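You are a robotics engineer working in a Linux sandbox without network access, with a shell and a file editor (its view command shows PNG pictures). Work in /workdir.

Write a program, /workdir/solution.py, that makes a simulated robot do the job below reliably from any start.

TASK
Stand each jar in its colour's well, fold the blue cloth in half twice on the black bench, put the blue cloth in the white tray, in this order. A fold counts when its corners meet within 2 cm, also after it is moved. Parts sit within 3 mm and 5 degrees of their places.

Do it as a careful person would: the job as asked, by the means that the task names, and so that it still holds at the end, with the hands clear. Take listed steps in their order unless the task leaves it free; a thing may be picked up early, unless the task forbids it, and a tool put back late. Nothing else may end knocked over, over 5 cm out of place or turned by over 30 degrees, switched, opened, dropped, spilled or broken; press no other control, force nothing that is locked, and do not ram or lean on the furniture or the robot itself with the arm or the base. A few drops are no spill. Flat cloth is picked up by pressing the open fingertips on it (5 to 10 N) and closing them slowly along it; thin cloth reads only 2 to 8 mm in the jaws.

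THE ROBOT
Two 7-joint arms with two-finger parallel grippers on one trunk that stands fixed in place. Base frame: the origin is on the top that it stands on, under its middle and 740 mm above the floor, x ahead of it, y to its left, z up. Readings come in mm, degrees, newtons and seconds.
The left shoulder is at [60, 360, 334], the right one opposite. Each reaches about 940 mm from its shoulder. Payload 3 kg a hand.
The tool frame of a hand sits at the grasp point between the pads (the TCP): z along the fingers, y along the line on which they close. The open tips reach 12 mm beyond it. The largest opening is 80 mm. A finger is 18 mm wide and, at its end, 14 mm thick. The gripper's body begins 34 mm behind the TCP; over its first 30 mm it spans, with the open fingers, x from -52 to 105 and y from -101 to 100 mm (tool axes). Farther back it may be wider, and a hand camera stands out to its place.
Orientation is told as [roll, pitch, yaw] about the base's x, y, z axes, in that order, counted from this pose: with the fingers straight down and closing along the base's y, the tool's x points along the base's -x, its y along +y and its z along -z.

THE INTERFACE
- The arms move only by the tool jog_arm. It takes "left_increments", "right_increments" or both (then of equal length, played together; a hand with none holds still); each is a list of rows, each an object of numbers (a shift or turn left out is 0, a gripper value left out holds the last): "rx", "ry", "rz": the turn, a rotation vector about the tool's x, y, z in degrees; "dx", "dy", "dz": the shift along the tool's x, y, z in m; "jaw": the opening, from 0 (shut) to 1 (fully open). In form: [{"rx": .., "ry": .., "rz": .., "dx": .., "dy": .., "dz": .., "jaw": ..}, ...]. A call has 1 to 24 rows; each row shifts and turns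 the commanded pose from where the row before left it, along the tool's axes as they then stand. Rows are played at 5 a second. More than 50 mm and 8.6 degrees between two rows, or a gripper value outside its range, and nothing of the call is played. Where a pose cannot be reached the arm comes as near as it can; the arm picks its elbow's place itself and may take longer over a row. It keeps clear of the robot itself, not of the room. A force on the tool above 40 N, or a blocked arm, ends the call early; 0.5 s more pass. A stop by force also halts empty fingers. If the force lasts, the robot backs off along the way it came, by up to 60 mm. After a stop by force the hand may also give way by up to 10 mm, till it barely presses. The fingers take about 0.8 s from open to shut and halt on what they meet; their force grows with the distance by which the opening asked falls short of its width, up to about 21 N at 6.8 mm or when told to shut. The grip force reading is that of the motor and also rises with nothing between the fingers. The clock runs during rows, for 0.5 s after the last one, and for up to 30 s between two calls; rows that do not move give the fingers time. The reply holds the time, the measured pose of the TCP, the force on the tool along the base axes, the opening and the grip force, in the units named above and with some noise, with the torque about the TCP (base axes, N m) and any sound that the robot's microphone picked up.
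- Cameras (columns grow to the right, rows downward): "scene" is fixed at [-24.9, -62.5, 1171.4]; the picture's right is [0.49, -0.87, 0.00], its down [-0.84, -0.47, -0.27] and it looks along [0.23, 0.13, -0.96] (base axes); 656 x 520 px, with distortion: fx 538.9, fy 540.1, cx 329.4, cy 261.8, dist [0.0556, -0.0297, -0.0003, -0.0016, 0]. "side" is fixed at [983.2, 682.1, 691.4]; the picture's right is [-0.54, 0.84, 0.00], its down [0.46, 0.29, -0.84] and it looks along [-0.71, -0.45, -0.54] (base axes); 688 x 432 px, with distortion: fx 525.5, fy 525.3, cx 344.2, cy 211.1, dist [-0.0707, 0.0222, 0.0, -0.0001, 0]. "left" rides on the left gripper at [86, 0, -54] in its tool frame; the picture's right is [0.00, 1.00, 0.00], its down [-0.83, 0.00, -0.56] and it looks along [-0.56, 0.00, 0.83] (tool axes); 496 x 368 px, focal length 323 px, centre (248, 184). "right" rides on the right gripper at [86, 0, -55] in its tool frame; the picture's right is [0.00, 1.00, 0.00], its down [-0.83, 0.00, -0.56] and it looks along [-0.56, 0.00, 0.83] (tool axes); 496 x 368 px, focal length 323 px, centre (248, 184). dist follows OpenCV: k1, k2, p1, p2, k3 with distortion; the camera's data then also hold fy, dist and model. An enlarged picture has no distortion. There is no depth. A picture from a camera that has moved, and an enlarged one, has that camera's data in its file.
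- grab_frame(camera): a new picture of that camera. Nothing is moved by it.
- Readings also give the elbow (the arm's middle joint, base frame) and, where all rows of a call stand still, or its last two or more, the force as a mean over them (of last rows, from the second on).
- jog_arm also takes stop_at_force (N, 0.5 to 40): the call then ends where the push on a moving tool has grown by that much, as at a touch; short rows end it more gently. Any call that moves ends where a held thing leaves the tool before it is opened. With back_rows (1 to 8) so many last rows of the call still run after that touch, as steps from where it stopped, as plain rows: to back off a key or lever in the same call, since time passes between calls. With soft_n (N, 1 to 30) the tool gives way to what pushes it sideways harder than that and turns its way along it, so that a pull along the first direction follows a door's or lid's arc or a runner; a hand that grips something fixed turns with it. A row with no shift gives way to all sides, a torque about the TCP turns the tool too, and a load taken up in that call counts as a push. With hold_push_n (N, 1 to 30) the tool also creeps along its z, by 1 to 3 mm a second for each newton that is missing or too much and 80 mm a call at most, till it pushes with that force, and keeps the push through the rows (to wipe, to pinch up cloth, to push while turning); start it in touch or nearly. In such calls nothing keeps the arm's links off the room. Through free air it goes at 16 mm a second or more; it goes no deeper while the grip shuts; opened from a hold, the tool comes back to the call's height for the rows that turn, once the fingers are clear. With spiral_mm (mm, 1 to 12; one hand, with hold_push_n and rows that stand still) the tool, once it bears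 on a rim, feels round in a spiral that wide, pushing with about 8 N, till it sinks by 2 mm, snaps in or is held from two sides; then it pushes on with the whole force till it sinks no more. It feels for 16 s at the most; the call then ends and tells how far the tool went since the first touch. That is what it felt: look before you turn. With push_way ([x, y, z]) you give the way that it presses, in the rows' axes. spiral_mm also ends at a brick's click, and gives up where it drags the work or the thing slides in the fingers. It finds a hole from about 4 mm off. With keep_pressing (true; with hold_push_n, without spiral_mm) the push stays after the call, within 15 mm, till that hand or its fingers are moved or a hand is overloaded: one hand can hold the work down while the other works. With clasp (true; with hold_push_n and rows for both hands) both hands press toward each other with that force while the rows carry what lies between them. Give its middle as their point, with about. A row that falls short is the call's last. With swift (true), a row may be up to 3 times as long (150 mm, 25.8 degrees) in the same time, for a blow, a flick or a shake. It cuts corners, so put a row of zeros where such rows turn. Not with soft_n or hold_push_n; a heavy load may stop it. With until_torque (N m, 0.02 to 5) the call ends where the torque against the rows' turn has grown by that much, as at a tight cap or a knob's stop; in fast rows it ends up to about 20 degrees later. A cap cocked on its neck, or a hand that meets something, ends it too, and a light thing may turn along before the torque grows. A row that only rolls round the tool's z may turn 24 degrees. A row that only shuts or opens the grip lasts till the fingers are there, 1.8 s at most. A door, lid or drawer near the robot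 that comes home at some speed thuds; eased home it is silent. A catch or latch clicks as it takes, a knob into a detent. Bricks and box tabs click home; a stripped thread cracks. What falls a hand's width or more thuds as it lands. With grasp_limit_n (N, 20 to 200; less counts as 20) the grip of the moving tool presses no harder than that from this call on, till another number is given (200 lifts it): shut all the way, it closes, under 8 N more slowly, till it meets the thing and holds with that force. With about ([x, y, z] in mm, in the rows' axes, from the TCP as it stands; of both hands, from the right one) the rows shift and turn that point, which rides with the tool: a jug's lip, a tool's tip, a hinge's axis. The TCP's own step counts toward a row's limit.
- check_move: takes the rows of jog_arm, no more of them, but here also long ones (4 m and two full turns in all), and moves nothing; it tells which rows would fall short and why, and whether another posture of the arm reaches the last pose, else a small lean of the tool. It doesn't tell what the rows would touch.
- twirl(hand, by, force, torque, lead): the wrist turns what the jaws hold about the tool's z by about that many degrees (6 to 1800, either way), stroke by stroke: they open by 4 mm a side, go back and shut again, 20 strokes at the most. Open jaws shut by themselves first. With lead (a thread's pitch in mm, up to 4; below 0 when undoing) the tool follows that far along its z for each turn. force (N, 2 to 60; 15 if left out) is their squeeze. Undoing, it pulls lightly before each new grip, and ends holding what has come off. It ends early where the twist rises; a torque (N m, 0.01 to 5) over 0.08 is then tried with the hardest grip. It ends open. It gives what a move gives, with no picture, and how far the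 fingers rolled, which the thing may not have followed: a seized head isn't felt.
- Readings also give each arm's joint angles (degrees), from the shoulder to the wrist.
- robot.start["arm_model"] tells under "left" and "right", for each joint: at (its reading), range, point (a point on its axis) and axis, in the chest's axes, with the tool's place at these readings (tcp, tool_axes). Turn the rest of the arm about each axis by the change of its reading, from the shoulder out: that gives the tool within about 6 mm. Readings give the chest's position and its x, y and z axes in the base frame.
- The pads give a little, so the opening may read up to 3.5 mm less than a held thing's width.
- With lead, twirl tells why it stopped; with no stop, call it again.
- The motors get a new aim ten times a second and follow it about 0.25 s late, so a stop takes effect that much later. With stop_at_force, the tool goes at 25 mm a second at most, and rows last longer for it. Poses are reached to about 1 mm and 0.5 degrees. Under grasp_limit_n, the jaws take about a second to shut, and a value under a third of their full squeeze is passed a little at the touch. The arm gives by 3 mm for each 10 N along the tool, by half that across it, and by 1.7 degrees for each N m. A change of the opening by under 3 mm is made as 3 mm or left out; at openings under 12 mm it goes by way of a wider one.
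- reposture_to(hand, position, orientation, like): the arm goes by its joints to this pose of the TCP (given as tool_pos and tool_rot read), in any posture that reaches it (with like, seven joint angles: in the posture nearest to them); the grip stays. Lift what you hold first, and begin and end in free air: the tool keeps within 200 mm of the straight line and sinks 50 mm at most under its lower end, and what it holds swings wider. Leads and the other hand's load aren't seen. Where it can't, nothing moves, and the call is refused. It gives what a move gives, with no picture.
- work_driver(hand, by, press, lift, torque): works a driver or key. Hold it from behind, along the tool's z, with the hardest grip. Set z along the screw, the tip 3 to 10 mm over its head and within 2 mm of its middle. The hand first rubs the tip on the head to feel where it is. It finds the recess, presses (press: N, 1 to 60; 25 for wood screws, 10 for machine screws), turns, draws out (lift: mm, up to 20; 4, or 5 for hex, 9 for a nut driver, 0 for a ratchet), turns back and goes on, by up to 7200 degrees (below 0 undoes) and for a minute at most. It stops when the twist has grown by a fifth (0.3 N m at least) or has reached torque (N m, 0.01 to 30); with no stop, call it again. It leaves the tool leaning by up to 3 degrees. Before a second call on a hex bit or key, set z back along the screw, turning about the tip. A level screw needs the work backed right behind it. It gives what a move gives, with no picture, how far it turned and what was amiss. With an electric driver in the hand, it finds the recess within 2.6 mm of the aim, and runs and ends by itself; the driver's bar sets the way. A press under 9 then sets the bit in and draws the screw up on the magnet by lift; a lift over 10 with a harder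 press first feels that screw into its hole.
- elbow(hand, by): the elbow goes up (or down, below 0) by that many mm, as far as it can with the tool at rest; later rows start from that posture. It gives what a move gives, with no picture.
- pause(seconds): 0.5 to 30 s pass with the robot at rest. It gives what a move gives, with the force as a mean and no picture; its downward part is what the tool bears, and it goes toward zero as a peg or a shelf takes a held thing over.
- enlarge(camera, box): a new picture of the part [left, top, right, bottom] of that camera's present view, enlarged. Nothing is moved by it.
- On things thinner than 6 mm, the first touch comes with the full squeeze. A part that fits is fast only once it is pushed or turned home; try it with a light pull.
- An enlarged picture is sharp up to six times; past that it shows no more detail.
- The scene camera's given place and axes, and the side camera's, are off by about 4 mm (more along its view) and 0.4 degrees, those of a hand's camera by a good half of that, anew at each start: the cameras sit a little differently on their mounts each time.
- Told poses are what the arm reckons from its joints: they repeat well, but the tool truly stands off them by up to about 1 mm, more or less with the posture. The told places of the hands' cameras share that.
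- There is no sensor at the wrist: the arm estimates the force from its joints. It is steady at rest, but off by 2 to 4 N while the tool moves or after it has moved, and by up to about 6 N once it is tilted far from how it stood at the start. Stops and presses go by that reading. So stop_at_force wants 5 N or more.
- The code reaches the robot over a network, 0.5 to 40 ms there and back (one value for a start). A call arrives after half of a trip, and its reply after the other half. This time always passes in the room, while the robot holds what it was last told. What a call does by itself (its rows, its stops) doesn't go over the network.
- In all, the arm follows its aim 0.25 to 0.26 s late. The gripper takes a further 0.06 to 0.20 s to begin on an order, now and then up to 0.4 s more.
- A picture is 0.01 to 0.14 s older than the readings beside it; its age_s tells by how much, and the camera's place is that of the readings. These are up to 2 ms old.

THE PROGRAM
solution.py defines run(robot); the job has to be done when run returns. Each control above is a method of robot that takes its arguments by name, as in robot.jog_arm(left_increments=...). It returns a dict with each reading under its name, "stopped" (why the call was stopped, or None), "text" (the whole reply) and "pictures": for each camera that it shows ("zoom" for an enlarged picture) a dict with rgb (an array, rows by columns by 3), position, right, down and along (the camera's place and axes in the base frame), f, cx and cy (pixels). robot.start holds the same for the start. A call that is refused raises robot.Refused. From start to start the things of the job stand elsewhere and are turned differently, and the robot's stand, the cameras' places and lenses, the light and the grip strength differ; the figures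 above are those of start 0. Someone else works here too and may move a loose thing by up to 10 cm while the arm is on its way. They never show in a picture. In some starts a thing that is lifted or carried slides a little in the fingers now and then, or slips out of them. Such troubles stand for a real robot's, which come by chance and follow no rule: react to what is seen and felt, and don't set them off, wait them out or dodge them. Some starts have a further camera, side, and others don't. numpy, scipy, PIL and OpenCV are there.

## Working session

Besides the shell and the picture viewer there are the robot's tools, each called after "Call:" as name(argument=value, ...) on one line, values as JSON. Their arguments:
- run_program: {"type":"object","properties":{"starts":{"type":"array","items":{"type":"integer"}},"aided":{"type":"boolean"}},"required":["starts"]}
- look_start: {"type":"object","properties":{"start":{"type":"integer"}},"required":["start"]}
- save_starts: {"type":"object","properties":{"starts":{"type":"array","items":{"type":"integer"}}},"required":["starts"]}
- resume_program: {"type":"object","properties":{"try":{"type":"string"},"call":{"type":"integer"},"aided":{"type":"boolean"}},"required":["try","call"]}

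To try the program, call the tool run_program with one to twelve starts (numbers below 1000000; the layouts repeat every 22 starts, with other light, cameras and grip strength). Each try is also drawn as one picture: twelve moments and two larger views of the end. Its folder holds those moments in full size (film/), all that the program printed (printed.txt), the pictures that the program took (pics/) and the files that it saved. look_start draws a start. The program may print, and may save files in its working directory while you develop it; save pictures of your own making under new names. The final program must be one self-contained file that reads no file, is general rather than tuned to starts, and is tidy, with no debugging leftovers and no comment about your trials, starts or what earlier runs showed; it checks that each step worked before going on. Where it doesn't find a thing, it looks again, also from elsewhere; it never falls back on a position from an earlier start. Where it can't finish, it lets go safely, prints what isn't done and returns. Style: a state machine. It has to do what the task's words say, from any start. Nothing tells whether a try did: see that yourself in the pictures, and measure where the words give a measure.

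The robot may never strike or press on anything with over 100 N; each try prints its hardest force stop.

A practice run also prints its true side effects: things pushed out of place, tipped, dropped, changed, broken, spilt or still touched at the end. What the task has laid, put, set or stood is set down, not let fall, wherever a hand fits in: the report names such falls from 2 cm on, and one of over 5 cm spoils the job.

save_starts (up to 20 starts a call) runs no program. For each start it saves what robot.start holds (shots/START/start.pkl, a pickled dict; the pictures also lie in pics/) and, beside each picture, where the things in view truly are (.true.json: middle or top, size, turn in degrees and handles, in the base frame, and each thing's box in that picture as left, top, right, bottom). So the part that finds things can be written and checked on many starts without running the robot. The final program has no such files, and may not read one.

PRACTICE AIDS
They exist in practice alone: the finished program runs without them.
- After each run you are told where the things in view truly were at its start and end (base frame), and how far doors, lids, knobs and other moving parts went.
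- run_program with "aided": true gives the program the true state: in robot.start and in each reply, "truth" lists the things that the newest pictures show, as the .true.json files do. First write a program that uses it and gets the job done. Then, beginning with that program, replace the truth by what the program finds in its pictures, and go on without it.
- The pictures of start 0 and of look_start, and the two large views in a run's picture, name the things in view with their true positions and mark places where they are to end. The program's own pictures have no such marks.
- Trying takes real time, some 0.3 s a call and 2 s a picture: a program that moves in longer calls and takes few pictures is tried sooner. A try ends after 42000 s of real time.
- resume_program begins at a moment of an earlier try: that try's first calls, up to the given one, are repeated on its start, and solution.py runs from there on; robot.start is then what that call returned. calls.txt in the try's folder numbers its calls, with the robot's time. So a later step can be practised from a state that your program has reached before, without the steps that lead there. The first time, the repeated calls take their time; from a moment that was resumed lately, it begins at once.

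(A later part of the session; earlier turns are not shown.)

```bash
cd /workdir; ls; wc -l src/*.py; cat src/10_head.py src/30_arms.py
```

```text
dev
pics
runs
shots
solution.py
src
start0
view
  122 src/10_head.py
  336 src/20_view.py
  165 src/30_arms.py
  313 src/40_jars.py
  189 src/50_cloth.py
  309 src/60_steps.py
   26 src/90_run.py
 1460 total
"""Stand the jars in their wells, fold the blue cloth twice and put it in the tray.

Lengths are mm, angles degrees, and places are in the robot's base frame, whose z = 0 is the
bench top. The job is two state machines, JarSteps and then ClothSteps: every state does one
step, checks it and names the state that follows.
"""
import math
from collections import namedtuple

import cv2
import numpy as np
from scipy.optimize import least_squares
from scipy.spatial.transform import Rotation, Slerp

HANDS = ("left", "right")
OTHER = {"left": "right", "right": "left"}
SIDE = {"left": 1.0, "right": -1.0}
EASY_YAW = {"left": -80.0, "right": 80.0}    # the middle of each wrist's range over the bench

FULL_OPENING = 80.0
TIP = 12.0                                   # how far the fingertips reach beyond the TCP
CAMERA_PLACE = np.array([86.0, 0.0, -54.0])  # of a hand's camera, in tool axes
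CAMERA_LEAN = 34.0                           # the tool's pitch at which it looks straight down
UP = np.array([0.0, 0.0, 1.0])

HUES = {"green": 123.0, "yellow": 49.0, "red": 2.0, "purple": 271.0, "blue": 214.0}
JAR_COLOURS = ("green", "yellow", "red", "purple")
JAR_HEIGHT, LID_HEIGHT, LID_RADIUS, FOOT_RADIUS = 44.0, 10.0, 17.0, 14.7
HOLDER_TOP, WELL_FLOOR, RING_RADIUS = 24.0, 6.0, 24.0
JAR_GRIP_Z, LYING_GRIP_Z, TRAVEL_Z = 38.0, 18.5, 130.0
CLOTH_SIDE, CLOTH_THICKNESS = 312.0, 1.9
TRAY_SIDE, TRAY_RIM, TRAY_FLOOR = 240.0, 30.0, 4.0
WORK_MIDDLE = np.array([350.0, 150.0])


class Trouble(Exception):
    """A step did not go as meant; the state machine lets go and starts that part afresh."""


# ---------------------------------------------------------------- geometry

Pose = namedtuple("Pose", "p R")


def attitude(yaw=0.0, pitch=0.0, roll=0.0):
    """The tool's axes as columns; all zero is fingers down, closing along the base's y."""
    turn = Rotation.from_euler("xyz", [roll, pitch, yaw], degrees=True)
    return turn.as_matrix() @ np.diag([-1.0, 1.0, -1.0])


def at(xy, z, R):
    return Pose(np.array([xy[0], xy[1], z], float), R)


def turned(R, yaw=0.0, lean=0.0):
    """The tool's axes turned about the vertical, then leant so that the fingers point to -x."""
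    return Rotation.from_euler("zy", [yaw, lean], degrees=True).as_matrix() @ R


def shifted(pose, by):
    return Pose(pose.p + by, pose.R)


def norm(v):
    return float(np.linalg.norm(v))


def unit(v):
    return np.asarray(v, float) / max(norm(v), 1e-9)


def heading(v):
    return math.degrees(math.atan2(v[1], v[0]))


def towards(angle):
    return np.array([math.cos(math.radians(angle)), math.sin(math.radians(angle))])


def wrapped(angle):
    return (angle + 180.0) % 360.0 - 180.0


def angle_between(R, S):
    return math.degrees(Rotation.from_matrix(R.T @ S).magnitude())


def area(outline):
    return cv2.contourArea(np.float32(outline))


def gap_to_line(points, start, end):
    """How far each point is from the stretch between start and end."""
    share = np.clip((points - start) @ (end - start) / max(norm(end - start) ** 2, 1e-9), 0, 1)
    return np.linalg.norm(points - start - share[:, None] * (end - start), axis=1)


def line_through(points):
    """A point on the line that fits these points, and its direction from the first to the last."""
    middle = points.mean(0)
    direction = np.linalg.svd(points - middle, full_matrices=False)[2][0]
    return middle, direction if direction @ (points[-1] - points[0]) >= 0 else -direction


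def left_of(direction):
    return np.array([-direction[1], direction[0]])


def looking_at(point, distance, yaw, pitch=CAMERA_LEAN):
    """The tool pose whose camera has the point in the middle of its picture."""
    R = attitude(yaw, pitch)
    lean = math.radians(CAMERA_LEAN)
    along = R @ np.array([-math.sin(lean), 0.0, math.cos(lean)])
    return Pose(np.asarray(point, float) - distance * along - R @ CAMERA_PLACE, R)


def circle(centre, radius, axis=UP, count=48):
    first = unit(np.cross(axis, [0.36, 0.48, 0.8]))
    angles = np.linspace(0, 2 * np.pi, count, endpoint=False)[:, None]
    return centre + radius * (np.cos(angles) * first + np.sin(angles) * np.cross(axis, first))


# ---------------------------------------------------------------- moving

def increment(start, end):
    shift = start.R.T @ (end.p - start.p) / 1000.0
    turn = Rotation.from_matrix(start.R.T @ end.R).as_rotvec(degrees=True)
    return dict(zip(("dx", "dy", "dz", "rx", "ry", "rz"), map(float, (*shift, *turn))))


def yaw_of(hand, R):
    """The tool's yaw, counted within the range that this hand's wrist turns through."""
    return wrapped(heading(R[:, 1]) - 90 - EASY_YAW[hand]) + EASY_YAW[hand]


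def between(hand, start, end, count):
    """Evenly spaced poses up to `end`, turning the way that keeps the wrist in its range."""
    shares = np.arange(1, count + 1) / count
    first, last = yaw_of(hand, start.R), yaw_of(hand, end.R)
    leans = Slerp([0, 1], Rotation.from_matrix([turned(start.R, -first), turned(end.R, -last)]))
    return [Pose(start.p + share * (end.p - start.p), turned(lean, first + share * (last - first)))
            for share, lean in zip(shares, leans(shares).as_matrix())]


def rows_needed(hand, start, end, step):
    poses = [start] + between(hand, start, end, 8)
    turn = 8 * max(angle_between(a.R, b.R) for a, b in zip(poses, poses[1:]))
    return max(1, math.ceil(max(norm(end.p - start.p) / step, turn / 8.4) - 1e-6))


def wrist_room(hand, pose):
    """How far the wrist is outside the zone about the arm's foot in which the arm would fold
    up and swing its elbow back towards the wall."""
    fingers = pose.R[:, 2]
    flange = pose.p - 207 * fingers - [60, 360 * SIDE[hand], 0]
    out = unit(flange * [1, 1, 0])
    wrist = flange - 88 * unit(out - (out @ fingers) * fingers)
    return wrist @ out - np.interp(wrist[2], (230, 334, 450, 560), (185, 215, 230, 265))


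def eased(hand, pose):
    """The pose, with the fingers leant towards the arm's foot as far as the wrist needs."""
    axis = np.cross(UP, unit((pose.p - [60, 360 * SIDE[hand], 0]) * [1, 1, 0]))
    for lean in range(0, 61, 3):
        leant = Pose(pose.p, Rotation.from_rotvec(lean * axis, degrees=True).as_matrix() @ pose.R)
        if wrist_room(hand, leant) >= 0:
            break
    return leant


class Arms:
    """Both arms and their cameras, driven by poses in the base frame."""

    def __init__(self, robot):
        self.robot = robot
        self.readings = dict(robot.start)
        self.aim = {hand: self.pose(hand) for hand in HANDS}
        self.fix = {}

    def pose(self, hand):
        roll, pitch, yaw = self.readings[hand + "_tool_rot"]
        return Pose(np.array(self.readings[hand + "_tool_pos"], float), attitude(yaw, pitch, roll))

    def opening(self, hand):
        return self.readings[hand + "_opening"]

    def push(self, hand):
        return self.readings[hand + "_wrist_force"][2]

    def note(self, reply):
        """Keeps a reply's readings; an aim that was not reached gives way to the true pose,
        unless the hand is just held back by what it presses on."""
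        self.readings.update(reply)
        for hand in HANDS:
            pose, aim = self.pose(hand), self.aim[hand]
            give = 0.0 if reply["stopped"] else 0.4 * max(self.push(hand) - 1.5, 0.0)
            if norm(pose.p - aim.p) > 1.5 + give or angle_between(pose.R, aim.R) > 0.8 + give / 3:
                self.aim[hand] = pose
        DEV.reply(self, reply)  # DEV
        return reply["stopped"]

    def look(self, camera):
        reply = self.robot.grab_frame(camera=camera)
        DEV.picture(self, camera, reply)  # DEV
        return View(reply["pictures"][camera], self.fix.get(camera, np.zeros(6)))

    def can_reach(self, ways):
        """Whether each hand in {hand: [poses]} can follow its way from where it is."""
        if any(wrist_room(hand, pose) < -5 for hand, way in ways.items() for pose in way):
            return False
        rows = {}
        for hand, way in ways.items():
            track = [self.aim[hand]]
            for pose in way:
                track += between(hand, track[-1], pose, 2)
            rows[hand + "_increments"] = [increment(a, b) for a, b in zip(track, track[1:])]
        reply = self.robot.check_move(**rows)
        DEV.log("   check", reply["text"][:150]) if "short" in reply["text"] else None  # DEV
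        return not any("fall short" in key for key in reply)

    def play(self, ways, step=48.0, opening=None, **options):
        """Takes the hands together through their poses, at most `step` mm a row.
        Returns why the robot stopped early, or None."""
        tracks = {hand: [self.aim[hand]] for hand in ways}
        for leg in zip(*ways.values()):
            ends = dict(zip(ways, leg))
            count = max(rows_needed(hand, tracks[hand][-1], end, step) for hand, end in ends.items())
            for hand, end in ends.items():
                tracks[hand] += between(hand, tracks[hand][-1], end, count)
        rows = {hand: [increment(a, b) for a, b in zip(track, track[1:])]
                for hand, track in tracks.items()}
        if opening is not None:
            for hand in rows:
                wanted = opening[hand] if isinstance(opening, dict) else opening
                rows[hand][0]["jaw"] = wanted / FULL_OPENING
        total = len(next(iter(rows.values())))
        for first in range(0, total, 24):
            last = min(first + 24, total)
            for hand in rows:
                self.aim[hand] = tracks[hand][last]
            call = {hand + "_increments": rows[hand][first:last] for hand in rows}
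            stopped = self.note(self.robot.jog_arm(**call, **options))
            if stopped:
                return stopped
            if any(norm(self.pose(hand).p - tracks[hand][last].p) > 8 for hand in rows):
                DEV.log("SHORT", len(rows[hand][first:last]), [l for l in DEV.text.splitlines() if not l.startswith(("left_", "right_", "chest"))])  # DEV
                return "fell short"
        return None

    def move(self, ways, **options):
        stopped = self.play(ways, **options)
        if stopped:
            raise Trouble("a move ended early: %s" % stopped)

    def go(self, hand, *poses, **options):
        self.move({hand: list(poses)}, **options)

    def feel(self, hand, pose, force, step=5.0):
        """Moves gently towards the pose; tells whether something was met on the way."""
        return bool(self.play({hand: [pose]}, step=step, stop_at_force=force))

    def rise(self, z, *hands):
        """Takes these hands straight up, as far as they are below that height."""
        low = [hand for hand in hands if self.aim[hand].p[2] < z - 1]
        if low:
            self.move({hand: [at(self.aim[hand].p, z, self.aim[hand].R)] for hand in low})

    def grip(self, opening, *hands):
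        rows = {hand + "_increments": [{"jaw": opening / FULL_OPENING}] for hand in hands}
        self.note(self.robot.jog_arm(**rows))

    def close_slowly(self, hand):
        """Shuts the fingers 4 mm a row; a slight rocking keeps each row from waiting on them."""
        openings = [*np.arange(self.opening(hand) - 4, 12, -4), 0, 0, 0, 0]
        rows = [{"dx": 0.0002 * (-1) ** k, "jaw": float(o) / FULL_OPENING} for k, o in enumerate(openings)]
        return self.note(self.robot.jog_arm(**{hand + "_increments": rows}))

    def raise_elbows(self):
        """An elbow that has drifted down and outward keeps its hand from coming near the trunk."""
        for hand in HANDS:
            if self.readings[hand + "_elbow"][2] < 600:
                self.note(self.robot.elbow(hand=hand, by=200))

    def wait(self, seconds):
        self.note(self.robot.pause(seconds=seconds))
```

```bash
cd /workdir; cat src/20_view.py
```

```text
# ---------------------------------------------------------------- pictures

class View:
    """One picture with its camera; `fix` corrects the camera's told place and axes."""

    def __init__(self, picture, fix=np.zeros(6)):
        self.picture = picture
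        self.rgb = picture["rgb"]
        self.size = np.array(self.rgb.shape[1::-1])
        self.focal = np.array([picture["f"], picture.get("fy", picture["f"])])
        self.middle = np.array([picture["cx"], picture["cy"]]) - 0.5
        self.dist = np.asarray(picture.get("dist", np.zeros(5)), float)
        axes = np.column_stack([picture["right"], picture["down"], picture["along"]])
        self.place = np.asarray(picture["position"], float) + axes @ fix[:3]
        self.axes = axes @ Rotation.from_rotvec(fix[3:], degrees=True).as_matrix()
        self._hsv = None

    def project(self, points):
        local = (np.atleast_2d(points) - self.place) @ self.axes
        flat = local[:, :2] / np.maximum(local[:, 2:], 1e-3)
        if self.dist.any():
            rays = np.column_stack([flat, np.ones(len(flat))])
            flat = cv2.projectPoints(rays, np.zeros(3), np.zeros(3), np.eye(3), self.dist)[0][:, 0]
        return self.middle + self.focal * flat

    def rays(self, pixels):
        flat = (np.atleast_2d(pixels).astype(float) - self.middle) / self.focal
        if self.dist.any():
            flat = cv2.undistortPoints(flat[:, None], np.eye(3), self.dist)[:, 0]
        return np.column_stack([flat, np.ones(len(flat))]) @ self.axes.T

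    def on_level(self, pixels, z):
        """Where the rays through these pixels meet the level plane at height z."""
        rays = self.rays(pixels)
        return self.place + rays * ((z - self.place[2]) / np.minimum(rays[:, 2], -1e-3))[:, None]

    def shows(self, pixels, margin=1.0):
        return np.all((pixels >= margin) & (pixels <= self.size - 1 - margin), axis=-1)

    @property
    def hsv(self):
        """Hue, saturation and value after the colour cast is taken out."""
        if self._hsv is None:
            rgb = cv2.GaussianBlur(self.rgb.astype(np.float32), (0, 0), 0.6)
            pixels = rgb[::3, ::3].reshape(-1, 3)
            high, low = pixels.max(1), pixels.min(1)
            grey = pixels[(high - low < 0.35 * high) & (high > 30) & (high < 235)]
            cast = np.median(grey / grey.mean(1, keepdims=True), 0) if len(grey) > 50 else 1.0
            self._hsv = cv2.cvtColor((rgb / cast / 255).astype(np.float32), cv2.COLOR_RGB2HSV)
        return self._hsv

    def mask(self, colour):
        hue, saturation, value = np.moveaxis(self.hsv, 2, 0)
        near = np.abs(wrapped(hue - HUES[colour])) < 22
        if colour == "blue":
            return near & (saturation > 0.3) & (saturation * value > 0.05)
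        return near & (saturation > 0.22) & (saturation * value > 0.09)

    def outlines(self, colour, least=12):
        mask = cv2.morphologyEx(self.mask(colour).astype(np.uint8), cv2.MORPH_CLOSE, np.ones((3, 3)))
        found, _ = cv2.findContours(mask, cv2.RETR_EXTERNAL, cv2.CHAIN_APPROX_NONE)
        return [c[:, 0].astype(float) for c in found if len(c) >= least]

    def value_at(self, points):
        pixels = self.project(points)
        pixels = np.rint(pixels[self.shows(pixels)]).astype(int)
        return self.hsv[pixels[:, 1], pixels[:, 0]]

    def brightness_map(self, xs, ys, z):
        """The brightness on a level grid, rows by x; NaN where it is out of view or blue."""
        grid = np.array(np.meshgrid(xs, ys, [z], indexing="ij")).reshape(3, -1).T
        pixels = np.float32(self.project(grid)).reshape(len(xs), len(ys), 2)
        brightness = np.where(self.mask("blue"), np.float32("nan"), self.hsv[..., 2])
        return cv2.remap(brightness, pixels, None, cv2.INTER_LINEAR, borderValue=math.nan)


FAN = np.array([towards(a) for a in range(0, 360, 10)])


def fit_outline(view, outline, model, guess, extra=lambda q: ()):
    """Fits a convex shape, model(parameters) -> points, to an outline by its extent in all
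    directions; extra(parameters) gives further errors to keep small. Returns the parameters
    and the misfit in mm that most directions stay within."""
    reach = outline @ FAN.T
    free = view.shows(outline[reach.argmax(0)])
    if free.sum() < len(FAN) / 2:
        return np.asarray(guess, float), math.inf
    seen = reach.max(0)[free]
    scale = norm(model(guess).mean(0) - view.place) / view.focal[0]

    def misfit(q):
        bleed = 0.6 + 1.4 * math.tanh(q[-1])  # of the colour past the true edge, in pixels
        gaps = (view.project(model(q[:-1])) @ FAN[free].T).max(0) + bleed - seen
        return np.concatenate([gaps * scale, extra(q[:-1]), [0.3 * q[-1]]])

    fit = least_squares(misfit, [*guess, 0.0], loss="cauchy", f_scale=0.5 + 0.5 * scale, max_nfev=30)
    return fit.x[:-1], float(np.percentile(np.abs(fit.fun[:len(seen)]), 75)) / max(1.0, scale)


def best_fit(view, colour, height, model, tolerance):
    """The place of the patch of that colour that fits model(xy) best, or None."""
    best = None
    for outline in view.outlines(colour):
        xy, misfit = fit_outline(view, outline, model, view.on_level(outline, height).mean(0)[:2])
        if misfit < tolerance:
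            best, tolerance = xy, misfit
    return best


def lid_points(top, axis=UP):
    return np.vstack([circle(top, LID_RADIUS - 0.6, axis), circle(top - axis, LID_RADIUS, axis),
                      circle(top - LID_HEIGHT * axis, LID_RADIUS, axis)])


def find_ring(view, colour):
    """The middle of that colour's well, or None."""
    return best_fit(view, colour, HOLDER_TOP, lambda xy: circle([*xy, HOLDER_TOP], RING_RADIUS), 0.7)


def find_lid(view, colour, top=JAR_HEIGHT):
    """The axis of that colour's jar if it stands upright with its top at that height."""
    return best_fit(view, colour, top, lambda xy: lid_points(np.array([*xy, top])), 1.2)


def find_lying_jar(view, colour):
    """The middle of that colour's lid and the heading from the jar's foot to it, or None: a jar
    on its side shows as a band of colour with a white body to one side."""
    body, flanks = (np.array([(back, way * aside) for back in range(10, 35, 4) for aside in asides
                              for way in (1, -1)]) for asides in ((3, 8, 13), (20, 24)))
    best, least = None, 0.55
    for outline in view.outlines(colour):
        centre, sides, _ = cv2.minAreaRect(np.float32(view.on_level(outline, LID_RADIUS)[:, :2]))
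        if not 28 < max(sides) < 48:
            continue

        def whiteness(marks, angle):
            xy = centre - marks @ np.array([towards(angle), towards(angle + 90)])
            _, saturation, value = view.value_at(np.insert(xy, 2, LID_RADIUS, axis=1)).T
            return np.sum((saturation < 0.25) & (value > 0.6 * np.percentile(view.hsv[::4, ::4, 2], 99.8))) / len(xy)

        angles = np.arange(0.0, 360.0, 4.0)
        scores = np.array([whiteness(body, a) - 0.7 * whiteness(flanks, a) for a in angles])
        if scores.max() > least:
            least = scores.max()
            best = np.array(centre), heading(sum(map(towards, angles[scores > least - 0.1])))
    return best


def find_seated_jar(view, colour):
    """The middle of that colour's well if that colour's lid stands over it, else None."""
    def lid(xy):
        return lid_points(np.array([*xy, WELL_FLOOR + JAR_HEIGHT]))

    xy = best_fit(view, colour, HOLDER_TOP,
                  lambda xy: np.vstack([lid(xy), circle([*xy, HOLDER_TOP], RING_RADIUS)]), 1.2)
    if xy is None:
        return None
    hole = view.value_at(np.vstack([circle([*xy, HOLDER_TOP], r) for r in (6, 12)]))[:, 2]
    ring = view.value_at(circle([*xy, HOLDER_TOP], RING_RADIUS - 2.5))[:, 2]
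    return xy if len(hole) and np.percentile(hole, 25) > 0.5 * np.median(ring) else None


def foot_offset(view, pose, drop):
    """How far the foot of the jar in the fingers, `drop` below the TCP, stands off the TCP's
    plumb line. It is told by the white body's end against the dark; None if none is seen."""
    near = unit(np.append((view.place - pose.p)[:2], 0.0))
    spans = np.arange(FOOT_RADIUS - 16, FOOT_RADIUS + 12, 0.1)
    edges = []
    for aside in (-3.0, 0.0, 3.0):
        line = pose.p - drop * UP + aside * np.cross(UP, near) + spans[:, None] * near
        _, saturation, value = view.value_at(line).T
        white = value * (1 - saturation)
        dark = np.flatnonzero(white < 0.55 * np.median(white[:30]))
        if len(white) == len(spans) and len(dark) and dark[0] > 30:
            edges.append(spans[dark[0]] - math.sqrt(FOOT_RADIUS ** 2 - aside ** 2))
    return float(np.median(edges)) * near[:2] if len(edges) > 1 else None


def calibrated(pictures):
    """The correction of a hand's camera that makes its views of the wells agree."""
    sightings = []
    for picture in pictures:
        view = View(picture)
        for colour in JAR_COLOURS:
            xy = find_ring(view, colour)
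            if xy is not None and view.shows(view.project(circle([*xy, HOLDER_TOP], RING_RADIUS))).all():
                sightings.append((colour, picture, xy, view.project([*xy, HOLDER_TOP])))
    colours = sorted({s[0] for s in sightings})
    if len(sightings) < len(colours) + 4:
        return None

    def misfit(q):
        wells = dict(zip(colours, q[6:].reshape(-1, 2)))
        gaps = [View(picture, q[:6]).on_level(pixel, HOLDER_TOP)[0, :2] - wells[colour]
                for colour, picture, _, pixel in sightings]
        return np.concatenate([np.ravel(gaps) / 0.3, q[:3] / (2.0, 2.0, 3.5), q[3:6] / 0.35])

    guess = [np.mean([s[2] for s in sightings if s[0] == c], 0) for c in colours]
    fit = least_squares(misfit, np.concatenate([np.zeros(6), *guess]))
    return fit.x[:6] if np.abs(fit.fun).max() < 6 else None


def find_cloth(view, z=CLOTH_THICKNESS):
    """The outline of the largest blue thing, carried onto that level, or None."""
    outlines = [view.on_level(o, z)[:, :2] for o in view.outlines("blue", 60)]
    outlines = [o for o in outlines if np.abs(o.mean(0) - WORK_MIDDLE).max() < 600]
    return max(outlines, key=area, default=None)


def find_bench_edge(view):
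    """The x of the bench's front edge, seen from above it as a step in brightness, or None."""
    xs = view.place[0] + np.arange(20.0, 220.0, 0.5)
    seen = view.brightness_map(xs, view.place[1] + np.arange(-300.0, 300.0, 4.0), 0.0)
    steps = np.log((seen[8:] + 0.02) / (seen[:-8] + 0.02))
    rows = np.isfinite(steps).sum(1) > 20
    profile = np.zeros(len(steps))
    profile[rows] = np.abs(np.nanmedian(steps[rows], 1))
    peak = (np.abs(np.arange(len(profile)) - profile.argmax()) < 12) & (profile > 0.5 * profile.max())
    return float(np.average(xs[4:-4][peak], weights=profile[peak])) if profile.max() > 0.12 else None


Tray = namedtuple("Tray", "middle turn")


def find_tray(view, about):
    """The white square near that place whose rim stands out from the bench all round, or None."""
    marks = np.arange(-420.0, 421.0, 4.0)
    seen = view.brightness_map(about[0] + marks, about[1] + marks, TRAY_RIM)
    known = np.isfinite(seen)
    if known.sum() < 2000:
        return None
    dark, bright = np.percentile(seen[known], (8, 95))
    white = np.float32(np.where(known, np.sign(seen - (0.55 * dark + 0.45 * bright)), 0))
    x, y = np.meshgrid(*[np.arange(-200.0, 201.0, 4.0)] * 2, indexing="ij")
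    best, least = None, 0.5
    for turn in np.arange(0.0, 90.0, 2.0):
        c, s = towards(turn)
        out = np.maximum(np.abs(c * x + s * y), np.abs(c * y - s * x)) - TRAY_SIDE / 2
        rim, round_it = (out < 0) & (out > -30), (out > 0) & (out < 20)
        score = cv2.filter2D(white, -1, np.float32(rim / rim.sum() - round_it / round_it.sum()) / 2,
                             borderType=cv2.BORDER_CONSTANT)
        if score.max() > least:
            best, least = Tray(about + marks[list(np.unravel_index(score.argmax(), score.shape))], turn), score.max()
    DEV.log("tray", best, least)  # DEV
    return best


def outside_tray(tray, points):
    """How far each point lies outside the tray's rim; below zero within it."""
    axes = np.column_stack([towards(tray.turn), towards(tray.turn + 90)])
    return np.abs((points - tray.middle) @ axes).max(-1) - TRAY_SIDE / 2


def find_lower_corner(view, near, outward, z):
    """The corner of the cloth on the bench that lies near that place and points that way, given
    as the signs of x and y; None if it is not seen."""
    outlines = [view.on_level(o, z)[:, :2] for o in view.outlines("blue", 40)]
    points = (np.vstack([np.zeros((0, 2)), *outlines]) - near) * outward
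    points = points[np.abs(points).max(1) < 70]
    if len(points) < 30:
        return None
    tip = points[points.sum(1).argmax()]
    reaches = []
    for axis in (0, 1):
        strips = np.floor((tip - points)[:, 1 - axis] / 6)
        reaches.append([points[strips == k, axis].max() for k in range(5) if (strips == k).any()])
    return near + outward * np.array([np.median(r) for r in reaches]) if min(map(len, reaches)) > 2 else None


Corner = namedtuple("Corner", "index xy inward angle")


class Shape:
    """The cloth's outline on the bench, as evenly spaced points going anticlockwise."""
    SPACING = 2.0

    def __init__(self, outline):
        if cv2.contourArea(np.float32(outline), oriented=True) < 0:
            outline = outline[::-1]
        smooth = sum(np.roll(outline, k, 0) for k in range(-2, 3)) / 5
        closed = np.vstack([smooth, smooth[:1]])
        run = np.append(0, np.cumsum(np.linalg.norm(np.diff(closed, axis=0), axis=1)))
        marks = np.arange(0, run[-1], self.SPACING)
        self.points = np.column_stack([np.interp(marks, run, c) for c in closed.T])
        self.area = area(self.points)
        middle, sides, self.turn = cv2.minAreaRect(np.float32(self.points))
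        self.middle, self.sides = np.array(middle), np.array(sides)

    def stretch(self, index, length):
        """The points from that one on for that length; backwards if it is negative."""
        steps = np.arange(int(abs(length) / self.SPACING) + 1) * int(np.sign(length))
        return self.points[(index + steps) % len(self.points)]

    def corner_at(self, index):
        xy = self.points[index]
        ahead, back = (unit(self.stretch(index, way)[-8:].mean(0) - xy) for way in (44, -44))
        angle = (heading(back) - heading(ahead)) % 360
        return Corner(index, xy, towards(heading(ahead) + angle / 2), angle)

    def corners(self, widest=125):
        every = [self.corner_at(index) for index in range(len(self.points))]
        angles = np.array([corner.angle for corner in every])
        sharpest = np.min([np.roll(angles, k) for k in range(-15, 16)], 0)
        return [c for c, least in zip(every, sharpest) if c.angle == least and c.angle < widest]

    def ends(self):
        """The two points of the outline that are farthest apart, as corners."""
        gaps = np.linalg.norm(self.points[:, None] - self.points, axis=2)
        return [self.corner_at(index) for index in np.unravel_index(gaps.argmax(), gaps.shape)]

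    def nearest(self, xy):
        return int(np.linalg.norm(self.points - xy, axis=1).argmin())

    def farthest(self, direction):
        return int((self.points @ direction).argmax())

    def side(self, first, second):
        """The points from one index on to the other."""
        return self.stretch(first, (second - first) % len(self.points) * self.SPACING)

    def box(self):
        """The indices of the corners of a cloth that lies square to the bench: front right,
        front left, back left and back right."""
        return [self.farthest(towards(angle)) for angle in (-45, 45, 135, -135)]

    def box_corners(self):
        """Those corners, as the meeting points of the sides' last stretches."""
        return np.array([self.inset(index, 1, 0.0, 0.0)[0] for index in self.box()])

    def inset(self, index, way, first, second):
        """The point so far inside the two sides that leave a corner, that way and the other,
        and the direction of the second side."""
        lines = [line_through(self.stretch(index, sense * 70)[4:]) for sense in (way, -way)]
        inward = np.array([sense * left_of(line[1]) for sense, line in zip((way, -way), lines)])
        depths = [normal @ line[0] + depth for normal, line, depth in zip(inward, lines, (first, second))]
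        return np.linalg.lstsq(inward, depths, rcond=None)[0], lines[1][1]
```

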